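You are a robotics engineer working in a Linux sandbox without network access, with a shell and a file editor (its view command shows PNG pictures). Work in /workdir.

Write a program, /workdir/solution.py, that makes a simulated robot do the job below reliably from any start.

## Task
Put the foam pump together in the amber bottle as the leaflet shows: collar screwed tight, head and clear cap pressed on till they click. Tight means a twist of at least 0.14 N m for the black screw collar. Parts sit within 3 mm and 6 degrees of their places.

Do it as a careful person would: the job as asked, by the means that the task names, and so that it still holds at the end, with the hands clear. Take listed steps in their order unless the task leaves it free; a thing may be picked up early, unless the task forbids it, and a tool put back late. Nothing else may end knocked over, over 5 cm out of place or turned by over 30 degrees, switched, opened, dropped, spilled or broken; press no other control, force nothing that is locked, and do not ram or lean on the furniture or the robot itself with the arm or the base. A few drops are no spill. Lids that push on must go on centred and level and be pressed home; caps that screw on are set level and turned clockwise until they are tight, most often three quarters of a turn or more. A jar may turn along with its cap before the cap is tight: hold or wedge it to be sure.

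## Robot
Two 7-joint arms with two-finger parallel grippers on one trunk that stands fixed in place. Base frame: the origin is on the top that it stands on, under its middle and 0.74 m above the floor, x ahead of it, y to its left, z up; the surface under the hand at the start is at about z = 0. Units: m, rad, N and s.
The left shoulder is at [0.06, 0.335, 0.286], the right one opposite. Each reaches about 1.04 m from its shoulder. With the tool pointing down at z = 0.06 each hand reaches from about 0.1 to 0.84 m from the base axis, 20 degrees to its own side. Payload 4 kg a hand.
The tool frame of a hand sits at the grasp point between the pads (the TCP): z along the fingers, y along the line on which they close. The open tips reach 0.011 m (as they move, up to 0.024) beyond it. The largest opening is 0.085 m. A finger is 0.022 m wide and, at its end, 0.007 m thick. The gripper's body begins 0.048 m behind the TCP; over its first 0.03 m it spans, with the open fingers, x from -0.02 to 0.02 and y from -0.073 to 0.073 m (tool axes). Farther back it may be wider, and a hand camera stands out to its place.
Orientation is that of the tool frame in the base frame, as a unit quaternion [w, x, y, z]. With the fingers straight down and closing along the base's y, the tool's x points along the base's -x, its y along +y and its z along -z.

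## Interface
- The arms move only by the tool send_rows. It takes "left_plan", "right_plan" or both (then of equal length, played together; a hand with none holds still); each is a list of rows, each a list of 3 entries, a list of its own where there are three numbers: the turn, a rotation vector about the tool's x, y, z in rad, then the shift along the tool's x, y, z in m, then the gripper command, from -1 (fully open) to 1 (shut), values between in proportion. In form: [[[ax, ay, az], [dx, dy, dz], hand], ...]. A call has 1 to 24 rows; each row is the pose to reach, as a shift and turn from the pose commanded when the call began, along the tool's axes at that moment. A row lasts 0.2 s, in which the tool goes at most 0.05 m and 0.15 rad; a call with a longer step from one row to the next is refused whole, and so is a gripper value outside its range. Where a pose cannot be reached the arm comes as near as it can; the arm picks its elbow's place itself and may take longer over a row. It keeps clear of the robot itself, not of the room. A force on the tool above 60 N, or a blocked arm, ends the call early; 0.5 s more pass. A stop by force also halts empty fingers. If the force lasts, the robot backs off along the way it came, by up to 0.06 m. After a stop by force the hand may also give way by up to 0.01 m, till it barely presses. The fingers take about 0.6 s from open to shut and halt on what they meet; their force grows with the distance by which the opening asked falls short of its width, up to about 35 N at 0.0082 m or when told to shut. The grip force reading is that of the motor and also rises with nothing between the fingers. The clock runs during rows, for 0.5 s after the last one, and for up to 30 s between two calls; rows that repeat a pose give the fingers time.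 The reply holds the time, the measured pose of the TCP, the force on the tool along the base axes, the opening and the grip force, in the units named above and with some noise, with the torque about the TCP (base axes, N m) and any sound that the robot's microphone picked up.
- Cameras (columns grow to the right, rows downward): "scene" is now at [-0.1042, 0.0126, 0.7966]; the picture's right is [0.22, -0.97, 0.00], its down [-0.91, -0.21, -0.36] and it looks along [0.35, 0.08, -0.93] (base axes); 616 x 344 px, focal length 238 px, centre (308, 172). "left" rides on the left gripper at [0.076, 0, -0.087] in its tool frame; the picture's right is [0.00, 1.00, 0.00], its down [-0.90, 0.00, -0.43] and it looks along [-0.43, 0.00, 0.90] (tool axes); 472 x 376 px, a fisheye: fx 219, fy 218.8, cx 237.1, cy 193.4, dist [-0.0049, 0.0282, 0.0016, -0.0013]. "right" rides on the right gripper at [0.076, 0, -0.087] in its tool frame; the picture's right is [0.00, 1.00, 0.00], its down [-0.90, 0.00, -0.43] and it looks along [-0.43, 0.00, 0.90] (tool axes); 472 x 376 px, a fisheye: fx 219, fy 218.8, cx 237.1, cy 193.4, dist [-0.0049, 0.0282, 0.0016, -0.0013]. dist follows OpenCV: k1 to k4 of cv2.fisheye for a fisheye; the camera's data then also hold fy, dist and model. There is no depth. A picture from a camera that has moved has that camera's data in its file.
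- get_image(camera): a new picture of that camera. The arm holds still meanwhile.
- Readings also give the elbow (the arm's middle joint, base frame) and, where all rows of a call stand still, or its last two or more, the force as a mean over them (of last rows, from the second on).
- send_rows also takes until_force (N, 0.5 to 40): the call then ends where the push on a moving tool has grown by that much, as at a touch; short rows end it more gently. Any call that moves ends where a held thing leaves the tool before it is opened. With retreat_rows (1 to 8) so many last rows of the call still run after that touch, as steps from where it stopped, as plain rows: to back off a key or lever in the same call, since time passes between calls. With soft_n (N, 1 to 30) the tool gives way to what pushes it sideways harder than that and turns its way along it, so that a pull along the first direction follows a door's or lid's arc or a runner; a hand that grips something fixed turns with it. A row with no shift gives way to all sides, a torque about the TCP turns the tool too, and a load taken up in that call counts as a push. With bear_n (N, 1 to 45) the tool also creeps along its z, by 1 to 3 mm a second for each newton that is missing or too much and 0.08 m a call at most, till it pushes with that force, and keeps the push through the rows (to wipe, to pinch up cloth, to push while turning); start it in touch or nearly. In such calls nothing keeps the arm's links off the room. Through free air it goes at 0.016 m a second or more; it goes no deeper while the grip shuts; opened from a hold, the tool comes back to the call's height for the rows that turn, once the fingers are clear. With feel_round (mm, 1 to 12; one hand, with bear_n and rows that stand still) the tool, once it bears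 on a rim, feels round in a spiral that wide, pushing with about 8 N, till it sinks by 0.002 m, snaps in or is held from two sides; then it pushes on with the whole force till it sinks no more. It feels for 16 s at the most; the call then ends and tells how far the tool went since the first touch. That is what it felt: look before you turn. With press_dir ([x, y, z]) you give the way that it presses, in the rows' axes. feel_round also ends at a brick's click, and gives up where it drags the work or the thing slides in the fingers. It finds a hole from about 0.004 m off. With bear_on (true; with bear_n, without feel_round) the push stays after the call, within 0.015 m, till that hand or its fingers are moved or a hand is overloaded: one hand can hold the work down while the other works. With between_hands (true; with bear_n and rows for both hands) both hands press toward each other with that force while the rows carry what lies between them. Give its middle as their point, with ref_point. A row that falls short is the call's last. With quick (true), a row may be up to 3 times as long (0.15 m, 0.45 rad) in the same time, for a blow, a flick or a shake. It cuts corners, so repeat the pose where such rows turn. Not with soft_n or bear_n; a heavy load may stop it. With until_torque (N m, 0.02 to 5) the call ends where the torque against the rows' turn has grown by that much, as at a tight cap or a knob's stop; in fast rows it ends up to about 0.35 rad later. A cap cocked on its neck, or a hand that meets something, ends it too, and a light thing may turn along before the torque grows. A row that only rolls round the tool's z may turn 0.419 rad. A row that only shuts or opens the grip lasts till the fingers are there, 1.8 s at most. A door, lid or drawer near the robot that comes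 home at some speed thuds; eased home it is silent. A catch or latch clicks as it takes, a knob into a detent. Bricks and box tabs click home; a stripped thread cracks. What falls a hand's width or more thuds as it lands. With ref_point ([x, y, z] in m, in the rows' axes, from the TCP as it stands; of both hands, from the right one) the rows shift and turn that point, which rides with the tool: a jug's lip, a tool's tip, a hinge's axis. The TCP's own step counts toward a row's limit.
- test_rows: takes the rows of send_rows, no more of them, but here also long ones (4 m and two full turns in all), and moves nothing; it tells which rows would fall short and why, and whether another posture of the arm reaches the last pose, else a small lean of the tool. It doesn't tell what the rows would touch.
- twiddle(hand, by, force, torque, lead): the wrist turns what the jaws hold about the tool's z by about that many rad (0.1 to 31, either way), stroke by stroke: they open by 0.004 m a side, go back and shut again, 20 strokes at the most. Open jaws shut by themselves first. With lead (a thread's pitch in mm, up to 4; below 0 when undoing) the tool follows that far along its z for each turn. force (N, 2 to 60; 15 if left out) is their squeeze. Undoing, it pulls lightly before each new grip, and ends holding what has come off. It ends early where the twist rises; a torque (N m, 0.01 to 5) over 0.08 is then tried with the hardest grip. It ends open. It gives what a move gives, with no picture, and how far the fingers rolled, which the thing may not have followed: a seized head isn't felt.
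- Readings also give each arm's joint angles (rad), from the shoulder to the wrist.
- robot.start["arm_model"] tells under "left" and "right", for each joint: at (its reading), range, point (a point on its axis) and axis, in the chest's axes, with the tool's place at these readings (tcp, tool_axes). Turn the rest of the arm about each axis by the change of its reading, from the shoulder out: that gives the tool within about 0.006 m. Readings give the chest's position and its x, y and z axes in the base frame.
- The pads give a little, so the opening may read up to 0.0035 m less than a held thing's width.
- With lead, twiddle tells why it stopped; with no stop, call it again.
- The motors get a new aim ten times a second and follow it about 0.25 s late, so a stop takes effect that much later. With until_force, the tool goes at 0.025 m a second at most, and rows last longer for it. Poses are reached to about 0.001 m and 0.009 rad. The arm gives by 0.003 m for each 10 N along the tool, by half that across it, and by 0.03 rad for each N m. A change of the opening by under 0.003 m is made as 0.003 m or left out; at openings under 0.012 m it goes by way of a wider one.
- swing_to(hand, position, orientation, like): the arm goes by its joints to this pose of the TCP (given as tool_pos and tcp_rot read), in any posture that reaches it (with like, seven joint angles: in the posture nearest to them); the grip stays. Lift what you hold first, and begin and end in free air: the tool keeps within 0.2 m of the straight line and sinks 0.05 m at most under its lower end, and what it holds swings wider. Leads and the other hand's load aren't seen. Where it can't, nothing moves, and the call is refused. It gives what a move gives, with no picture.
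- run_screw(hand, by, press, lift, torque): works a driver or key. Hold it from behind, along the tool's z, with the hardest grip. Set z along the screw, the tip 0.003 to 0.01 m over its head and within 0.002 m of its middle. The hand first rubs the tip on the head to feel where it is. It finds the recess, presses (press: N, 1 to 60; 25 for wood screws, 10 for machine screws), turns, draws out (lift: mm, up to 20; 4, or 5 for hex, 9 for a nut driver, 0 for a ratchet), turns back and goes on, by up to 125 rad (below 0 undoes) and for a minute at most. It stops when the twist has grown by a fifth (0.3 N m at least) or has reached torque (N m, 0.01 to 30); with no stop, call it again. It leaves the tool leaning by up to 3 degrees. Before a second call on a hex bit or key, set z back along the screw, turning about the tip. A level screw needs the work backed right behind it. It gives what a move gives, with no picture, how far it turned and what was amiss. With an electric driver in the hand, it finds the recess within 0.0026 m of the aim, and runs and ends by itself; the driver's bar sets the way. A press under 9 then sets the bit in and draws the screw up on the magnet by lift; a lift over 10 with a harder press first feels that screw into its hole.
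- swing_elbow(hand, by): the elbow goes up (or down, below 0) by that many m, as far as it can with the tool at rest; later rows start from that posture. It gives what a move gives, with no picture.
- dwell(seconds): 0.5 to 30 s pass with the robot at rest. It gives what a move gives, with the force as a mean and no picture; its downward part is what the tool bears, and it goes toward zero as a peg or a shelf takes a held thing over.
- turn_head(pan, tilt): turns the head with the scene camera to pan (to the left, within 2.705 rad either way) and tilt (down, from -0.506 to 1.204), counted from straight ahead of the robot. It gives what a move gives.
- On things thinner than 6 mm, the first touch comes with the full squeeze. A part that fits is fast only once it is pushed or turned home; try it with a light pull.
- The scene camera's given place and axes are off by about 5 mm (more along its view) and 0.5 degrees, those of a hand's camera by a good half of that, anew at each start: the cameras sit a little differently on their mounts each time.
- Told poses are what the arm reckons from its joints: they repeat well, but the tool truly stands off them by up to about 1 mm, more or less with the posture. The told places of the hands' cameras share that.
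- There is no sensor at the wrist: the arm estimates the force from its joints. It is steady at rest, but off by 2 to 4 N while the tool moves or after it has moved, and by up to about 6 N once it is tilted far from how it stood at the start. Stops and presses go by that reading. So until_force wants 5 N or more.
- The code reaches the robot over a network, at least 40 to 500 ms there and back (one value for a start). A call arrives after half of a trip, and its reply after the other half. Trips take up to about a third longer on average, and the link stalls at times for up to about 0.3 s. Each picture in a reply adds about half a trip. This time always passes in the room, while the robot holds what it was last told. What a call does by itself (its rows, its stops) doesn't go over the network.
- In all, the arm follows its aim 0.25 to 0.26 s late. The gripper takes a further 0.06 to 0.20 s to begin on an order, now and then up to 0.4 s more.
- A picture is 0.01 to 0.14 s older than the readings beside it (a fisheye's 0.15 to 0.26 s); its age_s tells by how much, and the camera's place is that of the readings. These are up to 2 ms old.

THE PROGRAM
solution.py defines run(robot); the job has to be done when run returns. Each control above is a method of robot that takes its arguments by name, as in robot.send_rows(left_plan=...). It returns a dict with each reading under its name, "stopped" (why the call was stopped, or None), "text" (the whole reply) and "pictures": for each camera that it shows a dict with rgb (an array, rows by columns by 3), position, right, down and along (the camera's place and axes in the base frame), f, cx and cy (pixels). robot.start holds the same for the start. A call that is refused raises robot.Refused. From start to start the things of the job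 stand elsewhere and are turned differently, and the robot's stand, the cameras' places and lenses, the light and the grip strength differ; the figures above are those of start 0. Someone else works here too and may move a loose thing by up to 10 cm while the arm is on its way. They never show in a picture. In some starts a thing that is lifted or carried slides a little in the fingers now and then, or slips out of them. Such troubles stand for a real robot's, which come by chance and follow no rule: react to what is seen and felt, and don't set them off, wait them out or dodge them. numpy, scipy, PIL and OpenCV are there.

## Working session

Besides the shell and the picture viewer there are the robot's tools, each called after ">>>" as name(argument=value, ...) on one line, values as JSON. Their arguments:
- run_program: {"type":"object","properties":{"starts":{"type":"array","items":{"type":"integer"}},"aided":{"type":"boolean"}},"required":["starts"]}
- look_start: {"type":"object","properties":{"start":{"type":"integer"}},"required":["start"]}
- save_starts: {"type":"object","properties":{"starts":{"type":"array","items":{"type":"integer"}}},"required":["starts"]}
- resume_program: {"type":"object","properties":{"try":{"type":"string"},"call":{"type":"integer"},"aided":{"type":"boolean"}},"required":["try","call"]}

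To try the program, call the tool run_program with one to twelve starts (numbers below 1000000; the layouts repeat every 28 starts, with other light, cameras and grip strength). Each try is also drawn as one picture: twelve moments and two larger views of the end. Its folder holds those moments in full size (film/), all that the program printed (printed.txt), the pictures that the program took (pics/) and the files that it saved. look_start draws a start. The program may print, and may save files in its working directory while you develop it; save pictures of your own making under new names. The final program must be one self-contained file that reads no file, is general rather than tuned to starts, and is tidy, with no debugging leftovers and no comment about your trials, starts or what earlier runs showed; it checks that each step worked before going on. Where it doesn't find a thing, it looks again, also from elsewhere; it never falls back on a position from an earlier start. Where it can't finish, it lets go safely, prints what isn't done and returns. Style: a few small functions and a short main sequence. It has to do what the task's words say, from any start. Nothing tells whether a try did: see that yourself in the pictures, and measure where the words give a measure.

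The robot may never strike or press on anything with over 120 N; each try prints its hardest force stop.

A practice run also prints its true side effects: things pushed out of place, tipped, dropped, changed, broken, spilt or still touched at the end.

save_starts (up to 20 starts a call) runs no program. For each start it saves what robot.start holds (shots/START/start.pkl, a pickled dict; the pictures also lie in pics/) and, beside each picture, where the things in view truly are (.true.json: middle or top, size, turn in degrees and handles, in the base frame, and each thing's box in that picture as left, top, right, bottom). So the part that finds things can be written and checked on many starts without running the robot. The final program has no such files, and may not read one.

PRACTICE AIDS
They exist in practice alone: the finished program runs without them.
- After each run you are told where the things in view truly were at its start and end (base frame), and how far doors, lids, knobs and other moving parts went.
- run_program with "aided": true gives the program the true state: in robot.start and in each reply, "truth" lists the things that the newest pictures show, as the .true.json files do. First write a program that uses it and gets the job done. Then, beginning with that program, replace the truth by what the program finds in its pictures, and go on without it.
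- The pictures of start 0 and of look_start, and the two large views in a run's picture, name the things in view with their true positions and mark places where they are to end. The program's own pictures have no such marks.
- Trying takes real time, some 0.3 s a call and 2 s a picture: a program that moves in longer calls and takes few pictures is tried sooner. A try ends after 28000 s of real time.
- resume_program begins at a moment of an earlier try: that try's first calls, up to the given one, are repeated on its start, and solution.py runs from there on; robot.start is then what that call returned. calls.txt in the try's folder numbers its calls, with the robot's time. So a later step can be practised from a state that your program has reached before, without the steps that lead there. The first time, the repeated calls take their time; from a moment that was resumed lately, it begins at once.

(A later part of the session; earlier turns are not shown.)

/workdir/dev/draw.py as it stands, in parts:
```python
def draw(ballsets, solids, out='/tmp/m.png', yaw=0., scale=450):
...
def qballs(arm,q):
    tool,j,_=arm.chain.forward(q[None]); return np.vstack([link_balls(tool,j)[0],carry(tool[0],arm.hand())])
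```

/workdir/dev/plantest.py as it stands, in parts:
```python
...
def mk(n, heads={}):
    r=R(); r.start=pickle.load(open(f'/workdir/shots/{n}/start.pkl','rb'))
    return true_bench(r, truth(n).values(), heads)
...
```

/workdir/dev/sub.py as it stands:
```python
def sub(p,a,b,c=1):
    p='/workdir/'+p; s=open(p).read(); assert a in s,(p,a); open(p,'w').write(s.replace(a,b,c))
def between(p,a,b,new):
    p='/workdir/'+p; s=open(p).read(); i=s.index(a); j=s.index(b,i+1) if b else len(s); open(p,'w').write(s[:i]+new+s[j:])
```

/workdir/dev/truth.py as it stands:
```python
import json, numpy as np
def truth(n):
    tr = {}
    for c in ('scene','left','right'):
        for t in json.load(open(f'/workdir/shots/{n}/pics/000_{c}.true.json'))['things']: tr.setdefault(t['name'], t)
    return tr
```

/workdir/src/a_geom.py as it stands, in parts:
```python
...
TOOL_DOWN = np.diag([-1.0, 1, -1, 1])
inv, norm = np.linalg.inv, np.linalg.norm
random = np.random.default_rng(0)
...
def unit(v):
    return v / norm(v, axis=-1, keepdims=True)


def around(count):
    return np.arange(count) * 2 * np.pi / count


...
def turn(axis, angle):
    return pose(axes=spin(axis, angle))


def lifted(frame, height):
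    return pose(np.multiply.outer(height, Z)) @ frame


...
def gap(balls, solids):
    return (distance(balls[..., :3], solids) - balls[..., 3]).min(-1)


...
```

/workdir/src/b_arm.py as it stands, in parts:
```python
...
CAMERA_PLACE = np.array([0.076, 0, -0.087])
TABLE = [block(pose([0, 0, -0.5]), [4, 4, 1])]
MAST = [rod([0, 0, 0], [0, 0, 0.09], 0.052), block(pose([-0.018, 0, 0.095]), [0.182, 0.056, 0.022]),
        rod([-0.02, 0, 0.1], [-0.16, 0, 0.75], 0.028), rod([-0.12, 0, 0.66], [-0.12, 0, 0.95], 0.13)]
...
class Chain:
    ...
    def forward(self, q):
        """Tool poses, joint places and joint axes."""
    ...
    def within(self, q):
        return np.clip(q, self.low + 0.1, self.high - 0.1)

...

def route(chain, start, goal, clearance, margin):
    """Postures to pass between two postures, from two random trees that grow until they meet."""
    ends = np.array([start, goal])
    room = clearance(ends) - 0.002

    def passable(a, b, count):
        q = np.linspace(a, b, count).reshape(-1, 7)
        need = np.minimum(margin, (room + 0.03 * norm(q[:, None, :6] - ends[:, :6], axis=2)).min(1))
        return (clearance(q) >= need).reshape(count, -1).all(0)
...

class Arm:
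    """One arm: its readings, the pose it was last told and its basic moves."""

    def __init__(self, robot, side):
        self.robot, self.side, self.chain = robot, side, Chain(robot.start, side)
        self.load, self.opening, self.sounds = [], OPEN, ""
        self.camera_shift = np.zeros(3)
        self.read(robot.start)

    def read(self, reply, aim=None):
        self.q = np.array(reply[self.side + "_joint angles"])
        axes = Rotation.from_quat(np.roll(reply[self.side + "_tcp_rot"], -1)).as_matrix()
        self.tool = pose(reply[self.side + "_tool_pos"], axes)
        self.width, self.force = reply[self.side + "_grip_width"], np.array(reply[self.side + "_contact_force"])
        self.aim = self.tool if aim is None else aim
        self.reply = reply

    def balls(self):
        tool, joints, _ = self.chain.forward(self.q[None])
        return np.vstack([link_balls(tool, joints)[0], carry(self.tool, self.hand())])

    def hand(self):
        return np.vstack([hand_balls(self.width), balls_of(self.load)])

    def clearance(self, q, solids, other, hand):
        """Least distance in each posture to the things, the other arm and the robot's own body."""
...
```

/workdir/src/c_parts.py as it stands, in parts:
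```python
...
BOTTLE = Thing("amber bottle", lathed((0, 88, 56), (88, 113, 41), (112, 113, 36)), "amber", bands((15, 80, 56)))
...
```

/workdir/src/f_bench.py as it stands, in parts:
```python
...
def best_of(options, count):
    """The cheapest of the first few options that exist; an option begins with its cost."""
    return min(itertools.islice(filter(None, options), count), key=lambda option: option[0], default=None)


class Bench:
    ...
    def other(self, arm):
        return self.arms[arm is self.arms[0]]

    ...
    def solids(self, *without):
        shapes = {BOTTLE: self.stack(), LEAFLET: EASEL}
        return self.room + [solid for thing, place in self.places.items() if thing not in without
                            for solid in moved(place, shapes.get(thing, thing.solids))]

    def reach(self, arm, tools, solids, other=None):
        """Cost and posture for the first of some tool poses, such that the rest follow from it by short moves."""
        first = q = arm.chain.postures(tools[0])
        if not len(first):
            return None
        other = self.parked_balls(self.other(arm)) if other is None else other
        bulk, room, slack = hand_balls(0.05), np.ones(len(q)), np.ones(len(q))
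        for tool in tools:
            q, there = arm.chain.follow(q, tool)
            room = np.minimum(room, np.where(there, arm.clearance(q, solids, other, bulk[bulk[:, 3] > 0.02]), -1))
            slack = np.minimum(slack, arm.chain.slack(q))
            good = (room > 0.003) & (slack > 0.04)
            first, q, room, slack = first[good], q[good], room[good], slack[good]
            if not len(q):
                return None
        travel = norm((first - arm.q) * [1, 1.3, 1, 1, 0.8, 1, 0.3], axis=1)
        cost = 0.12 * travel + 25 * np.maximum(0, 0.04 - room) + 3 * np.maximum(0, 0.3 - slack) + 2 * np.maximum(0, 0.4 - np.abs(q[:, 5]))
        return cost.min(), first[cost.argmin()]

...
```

View /workdir/pics/m.png

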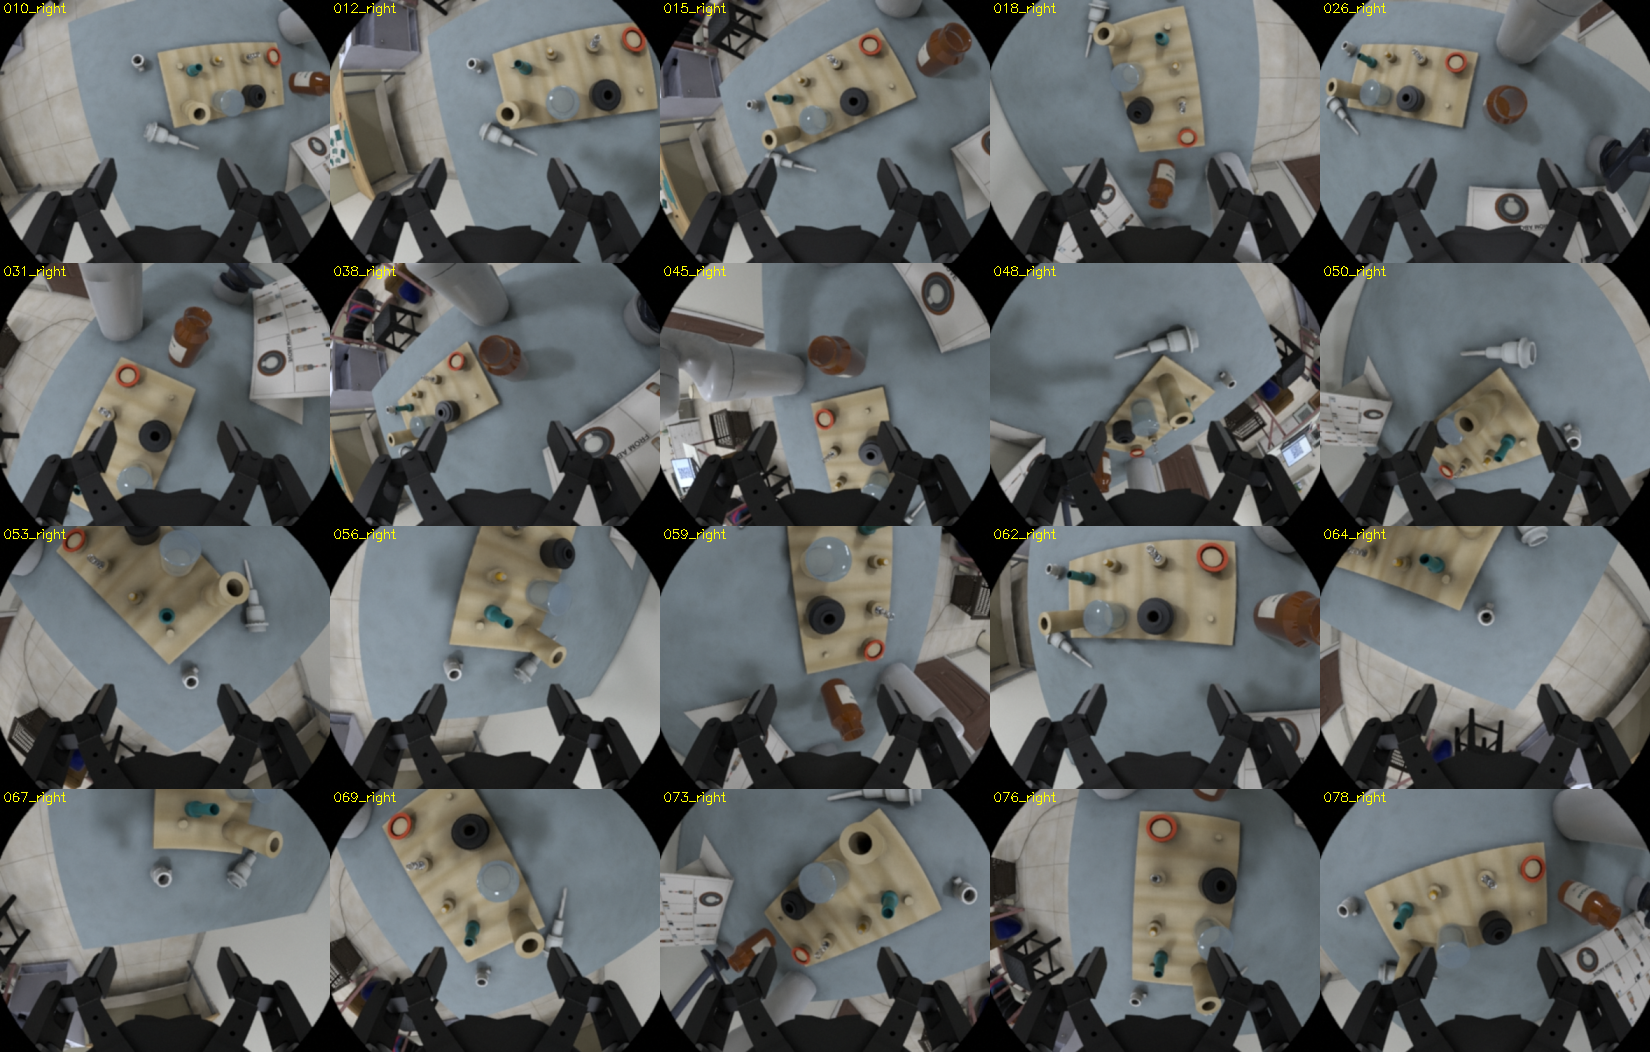

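>>> run_program(starts=[1,2,3,5,6,7,8,9,10,11,12,13], aided=true)

```text
start 1: the program ran to its end; ended at 104 s after 52 calls; force stops 0; side effects: none; picture: runs/041_start1/film.png
truly, at the start (base frame, m): amber bottle middle [0.172, 0.168, 0.057], turned -72.0 degrees; neck seal middle [0.112, 0.015, 0.026], turned -90.0 degrees; pump barrel middle [0.158, -0.274, 0.012], turned 54.0 degrees; pump spring middle [0.112, -0.055, 0.035], turned -90.0 degrees; teal piston middle [0.201, 0.041, 0.035], turned -84.0 degrees; yellow gauze insert middle [0.112, -0.125, 0.031], turned -90.0 degrees; black screw collar middle [0.192, -0.055, 0.028], turned -90.0 degrees; white pump head middle [0.122, -0.169, 0.02], turned -103.0 degrees; clear dust cap middle [0.192, -0.125, 0.036], turned -90.0 degrees; leaflet middle [0.445, 0.272, 0.133], turned -98.0 degrees; pump drying board middle [0.152, -0.09, 0.047], turned -90.0 degrees
truly, at the end (base frame, m): amber bottle middle [0.172, 0.168, 0.057], turned -72.0 degrees; neck seal middle [0.112, 0.015, 0.026], turned -90.0 degrees; pump barrel middle [0.158, -0.274, 0.012], turned 54.0 degrees; pump spring middle [0.112, -0.055, 0.035], turned -90.0 degrees; teal piston middle [0.201, 0.041, 0.035], turned -84.0 degrees; yellow gauze insert middle [0.112, -0.125, 0.031], turned -90.0 degrees; black screw collar middle [0.192, -0.055, 0.028], turned -90.0 degrees; white pump head middle [0.122, -0.169, 0.02], turned -103.0 degrees; clear dust cap middle [0.192, -0.125, 0.036], turned -90.0 degrees

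start 2: the program ran to its end; ended at 133 s after 56 calls; force stops 0; side effects: none; picture: runs/041_start2/film.png
truly, at the start (base frame, m): amber bottle middle [0.141, 0.162, 0.057], turned -89.0 degrees; neck seal middle [0.111, 0.019, 0.026], turned -91.0 degrees; pump barrel middle [0.216, -0.225, 0.017], turned -55.0 degrees; pump spring middle [0.109, -0.051, 0.035], turned -91.0 degrees; teal piston middle [0.1, -0.085, 0.035], turned 138.0 degrees; yellow gauze insert middle [0.108, -0.121, 0.031], turned -91.0 degrees; black screw collar middle [0.215, 0.054, 0.024], turned 57.0 degrees; white pump head middle [0.099, -0.246, 0.011], turned -85.0 degrees; clear dust cap middle [0.239, -0.132, 0.032], turned 93.0 degrees; leaflet middle [0.423, 0.276, 0.133], turned -82.0 degrees
truly, at the end (base frame, m): amber bottle middle [0.141, 0.162, 0.057], turned -89.0 degrees; neck seal middle [0.111, 0.019, 0.026], turned -91.0 degrees; pump barrel middle [0.216, -0.225, 0.017], turned -55.0 degrees; pump spring middle [0.109, -0.051, 0.035], turned -91.0 degrees; teal piston middle [0.1, -0.085, 0.035], turned 138.0 degrees; yellow gauze insert middle [0.108, -0.121, 0.031], turned -91.0 degrees; black screw collar middle [0.215, 0.054, 0.024], turned 57.0 degrees; white pump head middle [0.099, -0.246, 0.011], turned -85.0 degrees; clear dust cap middle [0.239, -0.132, 0.032], turned 93.0 degrees

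start 3: the program ran to its end; ended at 126 s after 56 calls; force stops 0; side effects: none; picture: runs/041_start3/film.png
truly, at the start (base frame, m): amber bottle middle [0.179, 0.137, 0.057], turned -74.0 degrees; neck seal middle [0.102, 0.019, 0.026], turned -90.0 degrees; pump barrel middle [0.204, -0.224, 0.017], turned 84.0 degrees; pump spring middle [0.101, -0.051, 0.035], turned -90.0 degrees; teal piston middle [0.175, 0.049, 0.035], turned -122.0 degrees; yellow gauze insert middle [0.101, -0.121, 0.031], turned -90.0 degrees; black screw collar middle [0.181, -0.051, 0.028], turned -90.0 degrees; white pump head middle [0.098, -0.249, 0.015], turned -86.0 degrees; clear dust cap middle [0.181, -0.121, 0.036], turned -90.0 degrees; leaflet middle [0.417, 0.212, 0.133], turned -71.0 degrees; pump drying board middle [0.141, -0.086, 0.047], turned -90.0 degrees
truly, at the end (base frame, m): amber bottle middle [0.179, 0.137, 0.057], turned -74.0 degrees; neck seal middle [0.102, 0.019, 0.026], turned -90.0 degrees; pump barrel middle [0.204, -0.224, 0.017], turned 84.0 degrees; pump spring middle [0.101, -0.051, 0.035], turned -90.0 degrees; teal piston middle [0.175, 0.049, 0.035], turned -122.0 degrees; yellow gauze insert middle [0.101, -0.121, 0.031], turned -90.0 degrees; black screw collar middle [0.181, -0.051, 0.028], turned -90.0 degrees; white pump head middle [0.098, -0.249, 0.015], turned -86.0 degrees; clear dust cap middle [0.181, -0.121, 0.036], turned -90.0 degrees

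start 5: the program crashed; ended at 7 s after 6 calls; force stops 0; side effects: none; picture: runs/041_start5/film.png
truly, at the start (base frame, m): amber bottle middle [0.166, -0.217, 0.057], turned -41.0 degrees; neck seal middle [0.193, -0.337, 0.026], turned -49.0 degrees; pump barrel middle [0.391, -0.444, 0.072], turned -49.0 degrees; pump spring middle [0.239, -0.39, 0.035], turned -49.0 degrees; teal piston middle [0.211, -0.232, 0.009], turned 21.0 degrees; yellow gauze insert middle [0.284, -0.443, 0.031], turned -49.0 degrees; black screw collar middle [0.329, -0.306, 0.025], turned 82.0 degrees; white pump head middle [0.258, -0.421, 0.02], turned -122.0 degrees; clear dust cap middle [0.345, -0.391, 0.036], turned -49.0 degrees; leaflet middle [0.299, 0.044, 0.133], turned -49.0 degrees; pump drying board middle [0.292, -0.391, 0.047], turned -49.0 degrees
truly, at the end (base frame, m): amber bottle middle [0.166, -0.217, 0.057], turned -41.0 degrees; neck seal middle [0.193, -0.337, 0.026], turned -49.0 degrees; pump barrel middle [0.391, -0.444, 0.072], turned -49.0 degrees; pump spring middle [0.239, -0.39, 0.035], turned -49.0 degrees; teal piston middle [0.211, -0.232, 0.009], turned 21.0 degrees; yellow gauze insert middle [0.284, -0.443, 0.031], turned -49.0 degrees; black screw collar middle [0.329, -0.306, 0.025], turned 82.0 degrees; white pump head middle [0.258, -0.421, 0.02], turned -122.0 degrees; clear dust cap middle [0.345, -0.391, 0.036], turned -49.0 degrees; leaflet middle [0.299, 0.044, 0.133], turned -49.0 degrees; pump drying board middle [0.292, -0.391, 0.047], turned -49.0 degrees
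survey no free way for the left arm
survey no free way for the left arm
survey no free way for the left arm
survey no free way for the left arm
survey no free way for the left arm
survey no free way for the left arm
amber bottle no free way for the left arm
amber bottle no free way for the left arm
pump barrel no free way for the left arm
pump barrel no free way for the left arm
teal piston no free way for the left arm
teal piston no free way for the left arm
black screw collar no free way for the left arm
black screw collar no free way for the left arm
white pump head no free way for the left arm
white pump head no free way for the left arm
clear dust cap no free way for the left arm
clear dust cap no free way for the left arm
pump spring no free way for the left arm
pump spring no free way for the left arm
Traceback (most recent call last):
  File "solution.py", line 768, in run
    for a in arms: b.park(a)
                   ~~~~~~^^^
  File "solution.py", line 586, in park
    self.go(arm, self.parking[arm])
    ~~~~~~~^^^^^^^^^^^^^^^^^^^^^^^^
  File "solution.py", line 563, in go
    raise Trouble(f"no free way for the {arm.side} arm")
<run_path>.Trouble: no free way for the left arm

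start 6: the program ran to its end; ended at 125 s after 55 calls; force stops 0; side effects: none; picture: runs/041_start6/film.png
truly, at the start (base frame, m): amber bottle middle [0.179, 0.177, 0.057], turned -114.0 degrees; neck seal middle [0.096, 0.006, 0.026], turned -85.0 degrees; pump barrel middle [0.152, -0.205, 0.019], turned -10.0 degrees; pump spring middle [0.103, -0.064, 0.035], turned -85.0 degrees; teal piston middle [0.208, 0.032, 0.035], turned 75.0 degrees; yellow gauze insert middle [0.109, -0.133, 0.031], turned -85.0 degrees; black screw collar middle [0.183, -0.056, 0.028], turned -85.0 degrees; white pump head middle [0.028, -0.206, 0.011], turned 15.0 degrees; clear dust cap middle [0.189, -0.126, 0.036], turned -85.0 degrees; leaflet middle [0.436, 0.196, 0.133], turned -76.0 degrees
truly, at the end (base frame, m): amber bottle middle [0.179, 0.177, 0.057], turned -114.0 degrees; neck seal middle [0.096, 0.006, 0.026], turned -85.0 degrees; pump barrel middle [0.152, -0.205, 0.019], turned -10.0 degrees; pump spring middle [0.103, -0.064, 0.035], turned -85.0 degrees; teal piston middle [0.208, 0.032, 0.035], turned 75.0 degrees; yellow gauze insert middle [0.109, -0.133, 0.031], turned -85.0 degrees; black screw collar middle [0.183, -0.056, 0.028], turned -85.0 degrees; white pump head middle [0.028, -0.206, 0.011], turned 15.0 degrees; clear dust cap middle [0.189, -0.126, 0.036], turned -85.0 degrees

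start 7: the program ran to its end; ended at 189 s after 63 calls; force stops 0; side effects: none; picture: runs/041_start7/film.png
truly, at the start (base frame, m): amber bottle middle [0.193, 0.109, 0.057], turned -86.0 degrees; neck seal middle [0.112, 0.015, 0.026], turned -90.0 degrees; pump barrel middle [0.158, -0.206, 0.018], turned 166.0 degrees; pump spring middle [0.112, -0.055, 0.035], turned -90.0 degrees; teal piston middle [0.192, 0.015, 0.035], turned -90.0 degrees; yellow gauze insert middle [0.112, -0.125, 0.031], turned -90.0 degrees; black screw collar middle [0.192, -0.055, 0.028], turned -90.0 degrees; white pump head middle [0.029, -0.195, 0.011], turned 61.0 degrees; clear dust cap middle [0.242, -0.17, 0.032], turned 26.0 degrees; leaflet middle [0.405, 0.285, 0.133], turned -97.0 degrees; pump drying board middle [0.152, -0.09, 0.047], turned -90.0 degrees
truly, at the end (base frame, m): amber bottle middle [0.193, 0.109, 0.057], turned -86.0 degrees; neck seal middle [0.112, 0.015, 0.026], turned -90.0 degrees; pump barrel middle [0.158, -0.206, 0.018], turned 166.0 degrees; pump spring middle [0.112, -0.055, 0.035], turned -90.0 degrees; teal piston middle [0.192, 0.015, 0.035], turned -90.0 degrees; yellow gauze insert middle [0.112, -0.125, 0.031], turned -90.0 degrees; black screw collar middle [0.192, -0.055, 0.028], turned -90.0 degrees; white pump head middle [0.029, -0.195, 0.011], turned 61.0 degrees; clear dust cap middle [0.242, -0.17, 0.032], turned 26.0 degrees

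start 8: the program ran to its end; ended at 148 s after 60 calls; force stops 0; side effects: none; picture: runs/041_start8/film.png
truly, at the start (base frame, m): amber bottle middle [0.158, 0.183, 0.057], turned -85.0 degrees; neck seal middle [0.098, 0.008, 0.026], turned -89.0 degrees; pump barrel middle [0.227, -0.263, 0.012], turned -61.0 degrees; pump spring middle [0.099, -0.062, 0.035], turned -89.0 degrees; teal piston middle [0.195, 0.099, 0.009], turned 27.0 degrees; yellow gauze insert middle [0.1, -0.132, 0.031], turned -89.0 degrees; black screw collar middle [0.101, -0.206, 0.028], turned -119.0 degrees; white pump head middle [0.064, -0.138, 0.02], turned 105.0 degrees; clear dust cap middle [0.18, -0.131, 0.036], turned -89.0 degrees; leaflet middle [0.388, 0.314, 0.133], turned -108.0 degrees
truly, at the end (base frame, m): amber bottle middle [0.158, 0.183, 0.057], turned -85.0 degrees; neck seal middle [0.098, 0.008, 0.026], turned -89.0 degrees; pump barrel middle [0.227, -0.263, 0.012], turned -61.0 degrees; pump spring middle [0.099, -0.062, 0.035], turned -89.0 degrees; teal piston middle [0.195, 0.099, 0.009], turned 27.0 degrees; yellow gauze insert middle [0.1, -0.132, 0.031], turned -89.0 degrees; black screw collar middle [0.101, -0.206, 0.028], turned -119.0 degrees; white pump head middle [0.064, -0.138, 0.02], turned 105.0 degrees; clear dust cap middle [0.18, -0.131, 0.036], turned -89.0 degrees

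start 9: the program crashed; ended at 146 s after 30 calls; force stops 0; side effects: none; picture: runs/041_start9/film.png
truly, at the start (base frame, m): amber bottle middle [0.159, -0.229, 0.057], turned -50.0 degrees; neck seal middle [0.205, -0.357, 0.026], turned -39.0 degrees; pump barrel middle [0.489, -0.403, 0.012], turned -145.0 degrees; pump spring middle [0.259, -0.401, 0.035], turned -39.0 degrees; teal piston middle [0.245, -0.309, 0.035], turned -60.0 degrees; black screw collar middle [0.31, -0.339, 0.028], turned -39.0 degrees; white pump head middle [0.359, -0.511, 0.02], turned 125.0 degrees; clear dust cap middle [0.364, -0.383, 0.036], turned -39.0 degrees; leaflet middle [0.319, -0.018, 0.133], turned -43.0 degrees; pump drying board middle [0.312, -0.392, 0.047], turned -39.0 degrees
truly, at the end (base frame, m): amber bottle middle [0.159, -0.229, 0.057], turned -50.0 degrees; neck seal middle [0.205, -0.357, 0.026], turned -39.0 degrees; pump barrel middle [0.489, -0.403, 0.012], turned -145.0 degrees; pump spring middle [0.259, -0.401, 0.035], turned -39.0 degrees; teal piston middle [0.245, -0.309, 0.035], turned -60.0 degrees; yellow gauze insert middle [0.314, -0.445, 0.031], turned -39.0 degrees; black screw collar middle [0.31, -0.339, 0.028], turned -39.0 degrees; white pump head middle [0.359, -0.511, 0.02], turned 125.0 degrees; clear dust cap middle [0.364, -0.383, 0.036], turned -39.0 degrees; pump drying board middle [0.312, -0.392, 0.047], turned -39.0 degrees; leaflet middle [0.319, -0.018, 0.133], turned -43.0 degrees
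survey no free way for the left arm
survey no free way for the left arm
survey no free way for the left arm
survey no free way for the left arm
survey no free way for the left arm
survey no free way for the left arm
amber bottle no free way for the left arm
amber bottle no free way for the left arm
pump barrel no free way for the left arm
pump barrel no free way for the left arm
teal piston no free way for the left arm
swing right [-0.17 -0.73  1.22  1.35 -0.1   1.31 -2.22] [-0.09 -0.85  1.06  1.35  0.12  1.31 -2.41] got [-0.1   0.14  0.19  0.   -0.27  0.    0.22] [-0.01  -0.743  0.578] 57.1
white pump head no free way for the left arm
clear dust cap no free way for the left arm
swing right [-0.18 -0.73  1.23  1.35 -0.12  1.31 -2.22] [-0.09 -0.85  1.06  1.35  0.12  1.31 -2.41] got [-0.1   0.14  0.18  0.   -0.27  0.    0.22] [-0.011 -0.743  0.578] 137.4
Traceback (most recent call last):
  File "solution.py", line 768, in run
    for a in arms: b.park(a)
                   ~~~~~~^^^
  File "solution.py", line 586, in park
    self.go(arm, self.parking[arm])
    ~~~~~~~^^^^^^^^^^^^^^^^^^^^^^^^
  File "solution.py", line 563, in go
    raise Trouble(f"no free way for the {arm.side} arm")
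<run_path>.Trouble: no free way for the left arm

start 10: the program crashed; ended at 7 s after 6 calls; force stops 0; side effects: none; picture: runs/041_start10/film.png
truly, at the start (base frame, m): amber bottle middle [0.121, -0.206, 0.057], turned -51.0 degrees; neck seal middle [0.183, -0.351, 0.026], turned -47.0 degrees; pump barrel middle [0.385, -0.45, 0.072], turned -47.0 degrees; pump spring middle [0.231, -0.402, 0.035], turned -47.0 degrees; teal piston middle [0.241, -0.327, 0.035], turned -39.0 degrees; black screw collar middle [0.29, -0.348, 0.028], turned -47.0 degrees; white pump head middle [0.38, -0.539, 0.015], turned -23.0 degrees; clear dust cap middle [0.337, -0.399, 0.036], turned -47.0 degrees; leaflet middle [0.312, -0.025, 0.133], turned -39.0 degrees; pump drying board middle [0.284, -0.4, 0.047], turned -47.0 degrees
truly, at the end (base frame, m): amber bottle middle [0.121, -0.206, 0.057], turned -51.0 degrees; neck seal middle [0.183, -0.351, 0.026], turned -47.0 degrees; pump barrel middle [0.385, -0.45, 0.072], turned -47.0 degrees; pump spring middle [0.231, -0.402, 0.035], turned -47.0 degrees; teal piston middle [0.241, -0.327, 0.035], turned -39.0 degrees; black screw collar middle [0.29, -0.348, 0.028], turned -47.0 degrees; white pump head middle [0.38, -0.539, 0.015], turned -23.0 degrees; clear dust cap middle [0.337, -0.399, 0.036], turned -47.0 degrees; leaflet middle [0.312, -0.025, 0.133], turned -39.0 degrees; pump drying board middle [0.284, -0.4, 0.047], turned -47.0 degrees
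survey no free way for the left arm
survey no free way for the left arm
survey no free way for the left arm
survey no free way for the left arm
survey no free way for the left arm
survey no free way for the left arm
amber bottle no free way for the left arm
amber bottle no free way for the left arm
pump barrel no free way for the left arm
pump barrel no free way for the left arm
teal piston no free way for the left arm
teal piston no free way for the left arm
black screw collar no free way for the left arm
black screw collar no free way for the left arm
white pump head no free way for the left arm
white pump head no free way for the left arm
clear dust cap no free way for the left arm
clear dust cap no free way for the left arm
pump spring no free way for the left arm
pump spring no free way for the left arm
Traceback (most recent call last):
  File "solution.py", line 768, in run
    for a in arms: b.park(a)
                   ~~~~~~^^^
  File "solution.py", line 586, in park
    self.go(arm, self.parking[arm])
    ~~~~~~~^^^^^^^^^^^^^^^^^^^^^^^^
  File "solution.py", line 563, in go
    raise Trouble(f"no free way for the {arm.side} arm")
<run_path>.Trouble: no free way for the left arm

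start 11: the program ran to its end; ended at 194 s after 66 calls; force stops 0; side effects: none; picture: runs/041_start11/film.png
truly, at the start (base frame, m): amber bottle middle [0.162, -0.202, 0.057], turned -76.0 degrees; neck seal middle [0.19, -0.364, 0.026], turned -43.0 degrees; pump barrel middle [0.327, -0.534, 0.017], turned 6.0 degrees; pump spring middle [0.241, -0.412, 0.035], turned -43.0 degrees; teal piston middle [0.172, -0.31, 0.026], turned 45.0 degrees; yellow gauze insert middle [0.292, -0.46, 0.031], turned -43.0 degrees; black screw collar middle [0.296, -0.354, 0.028], turned -43.0 degrees; white pump head middle [0.367, -0.503, 0.02], turned -112.0 degrees; clear dust cap middle [0.347, -0.402, 0.036], turned -43.0 degrees; leaflet middle [0.308, 0.025, 0.133], turned -25.0 degrees; pump drying board middle [0.294, -0.407, 0.047], turned -43.0 degrees
truly, at the end (base frame, m): amber bottle middle [0.162, -0.202, 0.057], turned -76.0 degrees; neck seal middle [0.19, -0.364, 0.026], turned -43.0 degrees; pump barrel middle [0.327, -0.534, 0.017], turned 6.0 degrees; pump spring middle [0.241, -0.412, 0.035], turned -43.0 degrees; teal piston middle [0.172, -0.31, 0.026], turned 45.0 degrees; yellow gauze insert middle [0.292, -0.46, 0.031], turned -43.0 degrees; black screw collar middle [0.296, -0.354, 0.028], turned -43.0 degrees; white pump head middle [0.367, -0.503, 0.02], turned -112.0 degrees; clear dust cap middle [0.347, -0.402, 0.036], turned -43.0 degrees; leaflet middle [0.308, 0.025, 0.133], turned -25.0 degrees

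start 12: the program crashed; ended at 119 s after 23 calls; force stops 0; side effects: none; picture: runs/041_start12/film.png
truly, at the start (base frame, m): amber bottle middle [0.166, -0.204, 0.057], turned -27.0 degrees; neck seal middle [0.19, -0.35, 0.026], turned -40.0 degrees; pump barrel middle [0.403, -0.422, 0.072], turned -40.0 degrees; pump spring middle [0.244, -0.395, 0.035], turned -40.0 degrees; teal piston middle [0.268, -0.266, 0.035], turned -13.0 degrees; black screw collar middle [0.295, -0.333, 0.028], turned -40.0 degrees; white pump head middle [0.437, -0.551, 0.011], turned -16.0 degrees; clear dust cap middle [0.349, -0.378, 0.036], turned -40.0 degrees; leaflet middle [0.267, 0.049, 0.133], turned -32.0 degrees; pump drying board middle [0.297, -0.386, 0.047], turned -40.0 degrees
truly, at the end (base frame, m): amber bottle middle [0.166, -0.204, 0.057], turned -27.0 degrees; neck seal middle [0.19, -0.35, 0.026], turned -40.0 degrees; pump barrel middle [0.403, -0.422, 0.072], turned -40.0 degrees; pump spring middle [0.244, -0.395, 0.035], turned -40.0 degrees; teal piston middle [0.268, -0.266, 0.035], turned -13.0 degrees; yellow gauze insert middle [0.298, -0.439, 0.031], turned -40.0 degrees; black screw collar middle [0.295, -0.333, 0.028], turned -40.0 degrees; white pump head middle [0.437, -0.551, 0.011], turned -16.0 degrees; clear dust cap middle [0.349, -0.378, 0.036], turned -40.0 degrees; pump drying board middle [0.297, -0.386, 0.047], turned -40.0 degrees; leaflet middle [0.267, 0.049, 0.133], turned -32.0 degrees
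survey no free way for the left arm
survey no free way for the left arm
survey no free way for the left arm
survey no free way for the left arm
survey no free way for the left arm
survey no free way for the left arm
amber bottle no free way for the left arm
amber bottle no free way for the left arm
pump barrel no free way for the left arm
pump barrel no free way for the left arm
teal piston no free way for the left arm
teal piston no free way for the left arm
white pump head no free way for the left arm
white pump head no free way for the left arm
Traceback (most recent call last):
  File "solution.py", line 768, in run
    for a in arms: b.park(a)
                   ~~~~~~^^^
  File "solution.py", line 586, in park
    self.go(arm, self.parking[arm])
    ~~~~~~~^^^^^^^^^^^^^^^^^^^^^^^^
  File "solution.py", line 563, in go
    raise Trouble(f"no free way for the {arm.side} arm")
<run_path>.Trouble: no free way for the left arm

start 13: the program ran to its end; ended at 189 s after 61 calls; force stops 0; side effects: none; picture: runs/041_start13/film.png
truly, at the start (base frame, m): amber bottle middle [0.185, 0.135, 0.057], turned -69.0 degrees; neck seal middle [0.112, 0.015, 0.026], turned -90.0 degrees; pump barrel middle [0.161, -0.243, 0.016], turned -153.0 degrees; pump spring middle [0.112, -0.055, 0.035], turned -90.0 degrees; teal piston middle [0.219, 0.042, 0.035], turned -179.0 degrees; yellow gauze insert middle [0.112, -0.125, 0.031], turned -90.0 degrees; black screw collar middle [0.226, -0.028, 0.028], turned -52.0 degrees; white pump head middle [0.058, -0.178, 0.014], turned -34.0 degrees; clear dust cap middle [0.192, -0.125, 0.036], turned -90.0 degrees; leaflet middle [0.41, 0.257, 0.133], turned -91.0 degrees; pump drying board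 middle [0.152, -0.09, 0.047], turned -90.0 degrees
truly, at the end (base frame, m): amber bottle middle [0.185, 0.135, 0.057], turned -69.0 degrees; neck seal middle [0.112, 0.015, 0.026], turned -90.0 degrees; pump barrel middle [0.161, -0.243, 0.016], turned -153.0 degrees; pump spring middle [0.112, -0.055, 0.035], turned -90.0 degrees; teal piston middle [0.219, 0.042, 0.035], turned -179.0 degrees; yellow gauze insert middle [0.112, -0.125, 0.031], turned -90.0 degrees; black screw collar middle [0.226, -0.028, 0.028], turned -52.0 degrees; white pump head middle [0.058, -0.178, 0.014], turned -34.0 degrees; clear dust cap middle [0.192, -0.125, 0.036], turned -90.0 degrees; leaflet middle [0.41, 0.257, 0.133], turned -91.0 degrees
clear dust cap no free way for the left arm
```

```bash
cd /workdir; cat dev/plantest.py | head -40; cat dev/draw.py; ls runs | tail -16
```

```text
import sys, pickle, time, json, glob
sys.path.insert(0,'/workdir/dev')
from truth import truth
exec(''.join(open(f).read() for f in sorted(glob.glob('/workdir/src/[a-f]_*.py')))+open('/workdir/dev/aid.py').read())
class R: pass
def mk(n, heads={}):
    r=R(); r.start=pickle.load(open(f'/workdir/shots/{n}/start.pkl','rb'))
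    return true_bench(r, truth(n).values(), heads)
def desc(p, part, bench):
    if not p: return 'NONE'
    c,arm,g,q=p; T=bench.places[part]@g.tool
    return '%s c%.1f g%.1f tilt%4.0f vert%3.0f h%3.0f op%2.0f'%(arm.side[0],c,g.cost,np.degrees(np.arctan2(-g.tool[2,0],-g.tool[2,2])),np.degrees(np.arccos(-T[2,2])),1000*(g.tool@[0,0,tip_reach(g.width)-.01,1])[2],1000*(g.opening-g.width)/2)
if __name__=='__main__':
  for n in map(int,sys.argv[1:]):
    t0=time.time(); b=mk(n)
    print('start',n,[ (np.round(a.chain.forward(b.parking[a][None])[0][0,:3,3],2), np.round(a.clearance(a.q[None],b.solids(),b.other(a).balls(),a.hand()),3)) for a in b.arms], round(time.time()-t0,1))
    for a in b.arms:
        t0=time.time(); so,ot,h=b.solids(),b.other(a).balls(),a.hand()
        path=route(a.chain,a.q,b.parking[a],lambda q:a.clearance(q,so,ot,h),0.025); print('  park',a.side,path and len(path),round(time.time()-t0,1))
        a.q=b.parking[a]; a.tool=a.chain.forward(a.q[None])[0][0]
    for part in PARTS:
        if part in b.places:
            t0=time.time(); p=b.plan_direct(part); s=desc(p,part,b)
            if not p: s+=' | stand '+desc(b.plan_shift(part,True),part,b)+' | lie '+desc(b.plan_shift(part,False),part,b)
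            print('  %-20s'%part.name,s,round(time.time()-t0,1)); del b.places[part]
        b.built.append(part)
def draw(ballsets, solids, out='/tmp/m.png', yaw=0., scale=450):
    F=turn(Z,-yaw); ims=[]
    for (i,j,k) in ((0,1,2),(0,2,1),(1,2,0)):
        im=np.full((760,620,3),255,np.uint8)
        def px(p): return (int(280+scale*p[i]), int((380 if j==1 else 600)-scale*p[j]))
        for fr,h in moved(F,solids):
            h=np.minimum(np.where(np.isinf(h),h[0],h),3)
            cs=carry(fr,np.array(list(itertools.product((-1,1),repeat=3)))*h)
            for a in range(8):
                for b in (1,2,4):
                    if not a&b: cv2.line(im,px(cs[a]),px(cs[a|b]),(0,0,0),1)
        for n,bs in enumerate(ballsets):
            col=[(255,0,0),(0,0,255),(0,160,0),(200,0,200),(0,150,200),(150,150,0)][n%6]
            for b in carry(F,bs): cv2.circle(im,px(b),int(scale*b[3]),col,1)
        ims.append(im)
    cv2.imwrite(out,np.hstack(ims))
def qballs(arm,q):
    tool,j,_=arm.chain.forward(q[None]); return np.vstack([link_balls(tool,j)[0],carry(tool[0],arm.hand())])
038_start24
039_start24
040_start0
040_start4
041_start1
041_start10
041_start11
041_start12
041_start13
041_start2
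041_start3
041_start5
041_start6
041_start7
041_start8
041_start9
```

```bash
cd /workdir; cat > dev/t.py <<'E'
exec(open('/workdir/dev/plantest.py').read().split("if __name__")[0]); exec(open('/workdir/dev/draw.py').read())
for n in (4,5,9,10,11,12,15):
    b=mk(n); a=b.arms[0]
    so,ot,h=b.solids(),b.other(a).balls(),a.hand()
    cl=lambda q:a.clearance(q,so,ot,h)
    print(n,np.round(a.q,2),np.round(a.tool[:3,3],2),'->',np.round(b.parking[a],2),np.round(a.chain.forward(b.parking[a][None])[0][0,:3,3],2),np.round(cl(np.array([a.q,b.parking[a]])),3),len(b.room), [round(float(gap(a.balls(),[s])),3) for s in b.room])
    print('   ',[ (lambda p:p and len(p))(route(a.chain,a.q,b.parking[a],cl,m)) for m in (0.025,0.018,0.012,0.008)])
    if n==10: draw([a.balls(),qballs(a,b.parking[a]),ot],so+MAST,'pics/m.png',np.pi/4)
E
python3 dev/t.py
```

```text
4 [-1.8  -0.42 -1.59  1.96 -0.45  1.21 -2.76] [0.36 0.26 0.24] -> [-2.02 -0.58 -2.13  1.92  0.07  1.65 -2.76] [0.22 0.31 0.27] [-0.008  0.039] 10 [0.226, 0.473, 0.023, -0.003, 0.837, 0.595, 0.145, 0.082, 0.94, 0.683]
    [1, 1, 1, 1]
5 [-1.8  -0.47 -1.54  1.96 -0.5   1.24 -2.7 ] [0.36 0.26 0.24] -> [-1.59 -0.36 -1.98  2.43 -1.02  1.44 -2.7 ] [0.05 0.04 0.23] [-0.001  0.042] 10 [0.226, 0.474, 0.024, 0.004, 0.826, 0.595, 0.145, 0.098, 0.94, 0.683]
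    [4, 3, 4, 3]
9 [-1.83 -0.68 -1.35  1.96 -0.67  1.4  -2.46] [0.36 0.26 0.24] -> [-1.86 -0.48 -1.25  2.43 -1.29  1.36 -2.46] [0.38 0.17 0.25] [0.023 0.035] 10 [0.226, 0.474, 0.024, 0.03, 0.797, 0.596, 0.146, 0.165, 0.94, 0.683]
    [1, 1, 1, 1]
10 [-1.83 -0.67 -1.35  1.96 -0.66  1.4  -2.47] [0.36 0.26 0.24] -> [-1.85 -0.61 -1.05  2.32 -1.18  1.5  -2.47] [0.39 0.21 0.27] [0.024 0.034] 10 [0.226, 0.474, 0.024, 0.029, 0.797, 0.596, 0.146, 0.163, 0.94, 0.683]
    [1, 1, 1, 1]
11 [-1.66 -1.03 -1.25  1.37 -1.06  1.95 -3.06] [ 0.38 -0.01  0.3 ] -> [-0.68 -1.39 -0.07  2.32 -0.66  1.36 -2.95] [0.2  0.2  0.38] [0.022 0.042] 10 [0.226, 0.644, 0.194, 0.027, 0.699, 0.595, 0.145, 0.239, 0.934, 0.484]
    [None, None, None, None]
12 [-1.84 -0.7  -1.33  1.96 -0.68  1.42 -2.44] [0.36 0.26 0.24] -> [-0.56 -0.95 -0.13  2.43 -0.84  1.45 -2.44] [0.19 0.13 0.33] [0.024 0.037] 10 [0.226, 0.474, 0.024, 0.031, 0.795, 0.595, 0.145, 0.17, 0.94, 0.683]
    [None, None, None, None]
15 [-1.8  -0.56 -1.45  1.96 -0.57  1.3  -2.6 ] [0.36 0.26 0.24] -> [-1.56 -0.36 -1.69  2.26 -0.73  1.94 -2.6 ] [0.04 0.09 0.33] [0.01  0.032] 10 [0.226, 0.473, 0.023, 0.015, 0.811, 0.595, 0.145, 0.124, 0.94, 0.683]
    [None, 5, 4, 3]
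```

View /workdir/pics/m.png

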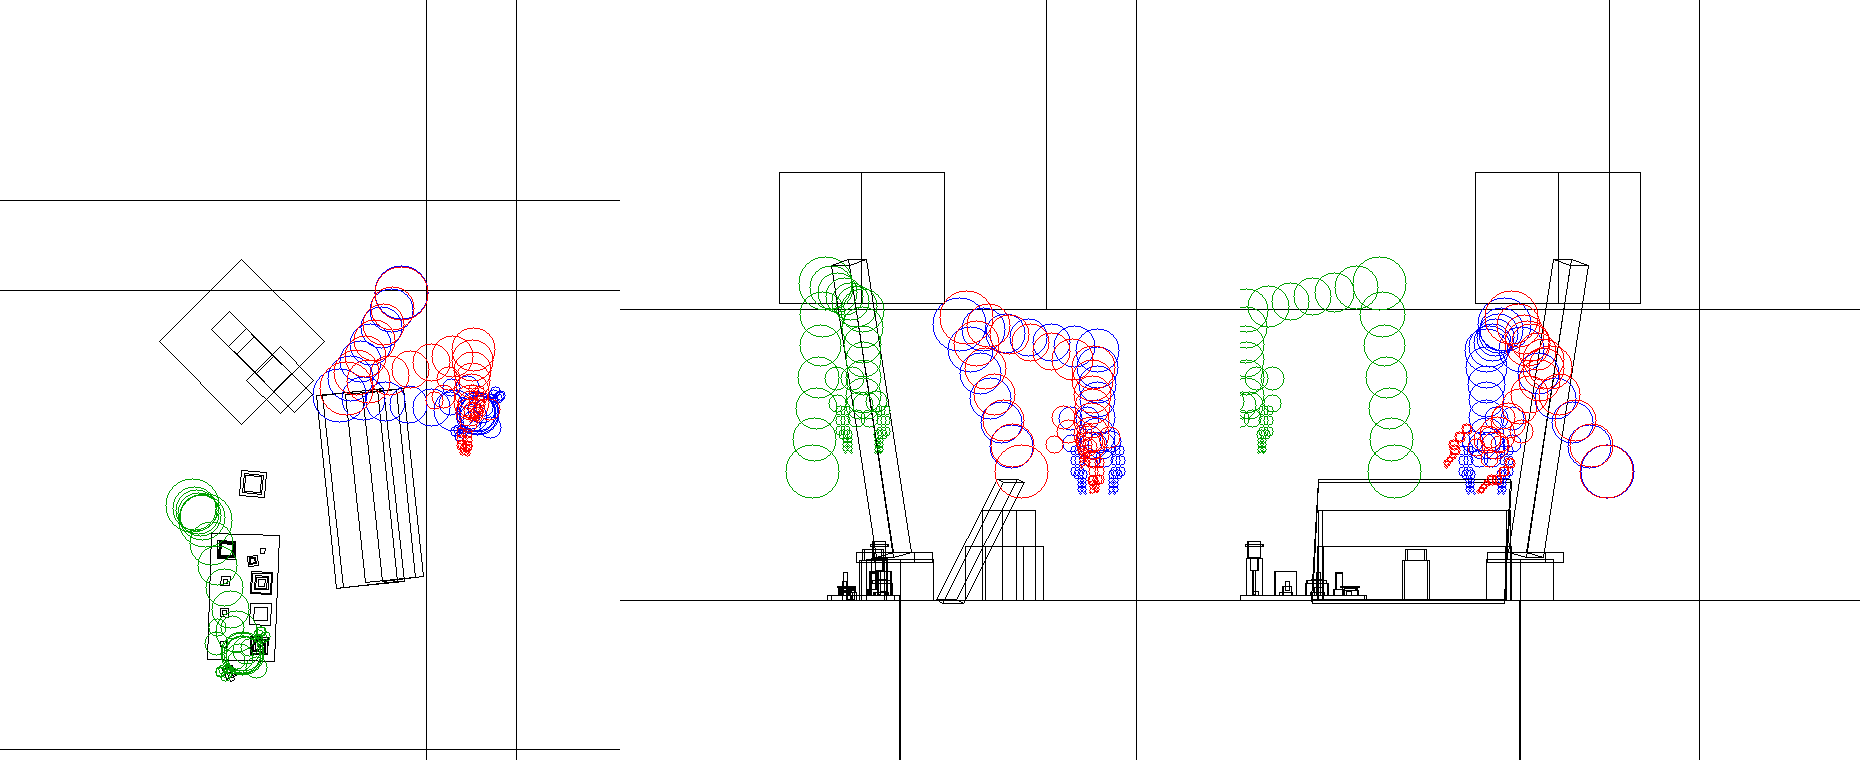

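```bash
cd /workdir; python3 - <<'E'
import sys; sys.path.insert(0,'dev')
from sub import *
between('src/b_arm.py','def route(','class Arm:','''def route(chain, start, goal, clearance, margin, rounds=60):
    """Postures to pass between two postures, from two random trees that grow until they meet."""
    ends = np.array([start, goal])
    room = clearance(ends) - 0.002

    def free_share(a, b, count):
        q = np.linspace(a, b, count + 1)[1:].reshape(-1, 7)
        need = np.minimum(margin, (room + 0.03 * norm(q[:, None, :6] - ends[:, :6], axis=2)).min(1))
        return np.cumprod((clearance(q) >= need).reshape(count, -1), 0).mean(0)

    def joined(a, b):
        return all(free_share(a, b, 1 + int(np.abs(b - a).max() / step))[0] == 1 for step in (0.3, 0.04))

    trees, tried = [[[start]], [[goal]]], np.zeros((1, 1))
    for _ in range(rounds):
        tips = [np.array([path[-1] for path in tree]) for tree in trees]
        tried = np.pad(tried, [(0, len(own) - size) for own, size in zip(tips, tried.shape)])
        spans = cdist(*(own * JOINT_WEIGHTS for own in tips)) + tried
        for i, j in zip(*np.unravel_index(np.argsort(spans, None)[:6], spans.shape)):
            tried[i] += 0.1
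            tried[:, j] += 0.1
            if joined(tips[0][i], tips[1][j]):
                path, short = trees[0][i] + trees[1][j][::-1], [0]
                while short[-1] < len(path) - 1:
                    short.append(next(k for k in range(len(path) - 1, 0, -1) if k == short[-1] + 1 or joined(path[short[-1]], path[k])))
                return [path[k] for k in short[1:]]
        for tree, own, others in zip(trees, tips, tips[::-1]):
            aims = np.vstack([random.choice(own, 12), random.choice(others, 12)]) + 0.8 * random.standard_normal((24, 7))
            nearest = cdist(aims * JOINT_WEIGHTS, own * JOINT_WEIGHTS).argmin(1)
            steps = 0.7 * unit(chain.within(aims) - own[nearest])
            shares = free_share(own[nearest], chain.within(own[nearest] + steps), 10)
            tree += [tree[i] + [own[i] + share * (chain.within(own[i] + step) - own[i])]
                     for i, step, share in zip(nearest, steps, shares) if share > 0.25]
    return None


''')
sub('src/b_arm.py','TABLE = [','JOINT_WEIGHTS = np.array([1, 1.3, 1, 1, 0.7, 0.8, 0.3])\nTABLE = [')
sub('src/f_bench.py','* [1, 1.3, 1, 1, 0.8, 1, 0.3]','* JOINT_WEIGHTS')
E
cat > dev/t.py <<'E'
exec(open('/workdir/dev/plantest.py').read().split("if __name__")[0]); exec(open('/workdir/dev/draw.py').read())
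for n in (4,5,9,10,11,12,15):
    b=mk(n); a=b.arms[0]; r=b.arms[1]; r.q=b.parking[r]; r.tool=r.chain.forward(r.q[None])[0][0]
    so,ot,h=b.solids(),b.other(a).balls(),a.hand()
    cl=lambda q:a.clearance(q,so,ot,h)
    T=lifted(b.places[BOTTLE],0.2)
    f=best_of((b.reach(a,[T@turn(Z,y)@TOOL_DOWN],so) for y in around(8)),8)
    out=[]
    for q in (b.parking[a],f[1]):
      for m in (0.025,0.015):
        t0=time.time(); p=route(a.chain,a.q,q,cl,m); out.append((p and len(p),round(time.time()-t0,1)))
    print(n,np.round(a.q,1),np.round(f[1],1),round(f[0],1),np.round(cl(f[1][None]),3),out)
E
python3 dev/t.py
```

```text
4 [-1.8 -0.4 -1.6  2.  -0.4  1.2 -2.8] [ 1.2  0.7 -0.3  1.1  0.2  1.3 -0.9] 0.6 [0.011] [(1, 0.0), (1, 0.0), (None, 2.6), (None, 2.7)]
5 [-1.8 -0.5 -1.5  2.  -0.5  1.2 -2.7] [ 0.9  0.9 -1.   1.2  0.7  1.4 -1.9] 0.4 [0.039] [(None, 2.6), (None, 2.6), (None, 2.7), (None, 2.7)]
9 [-1.8 -0.7 -1.3  2.  -0.7  1.4 -2.5] [-2.3 -1.1  1.7  1.2  1.1  1.6 -1.2] 0.5 [0.004] [(None, 2.6), (None, 2.6), (5, 0.5), (5, 0.4)]
10 [-1.8 -0.7 -1.3  2.  -0.7  1.4 -2.5] [-2.3 -1.1  1.6  1.4  1.1  1.6 -2.1] 0.5 [0.005] [(None, 2.6), (None, 2.6), (8, 0.6), (5, 0.7)]
11 [-1.7 -1.  -1.2  1.4 -1.1  1.9 -3.1] [-2.4 -1.1  1.6  1.3  1.1  1.6 -2.3] 0.4 [0.049] [(3, 0.2), (3, 0.2), (5, 0.3), (5, 0.4)]
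12 [-1.8 -0.7 -1.3  2.  -0.7  1.4 -2.4] [-2.4 -1.1  1.6  1.3  1.1  1.6 -2.4] 0.4 [0.044] [(None, 2.5), (None, 2.4), (7, 1.4), (6, 0.5)]
15 [-1.8 -0.6 -1.4  2.  -0.6  1.3 -2.6] [-2.3 -1.1  1.7  1.3  1.1  1.6 -2.1] 0.4 [0.036] [(None, 2.5), (None, 2.5), (6, 0.5), (6, 0.4)]
```

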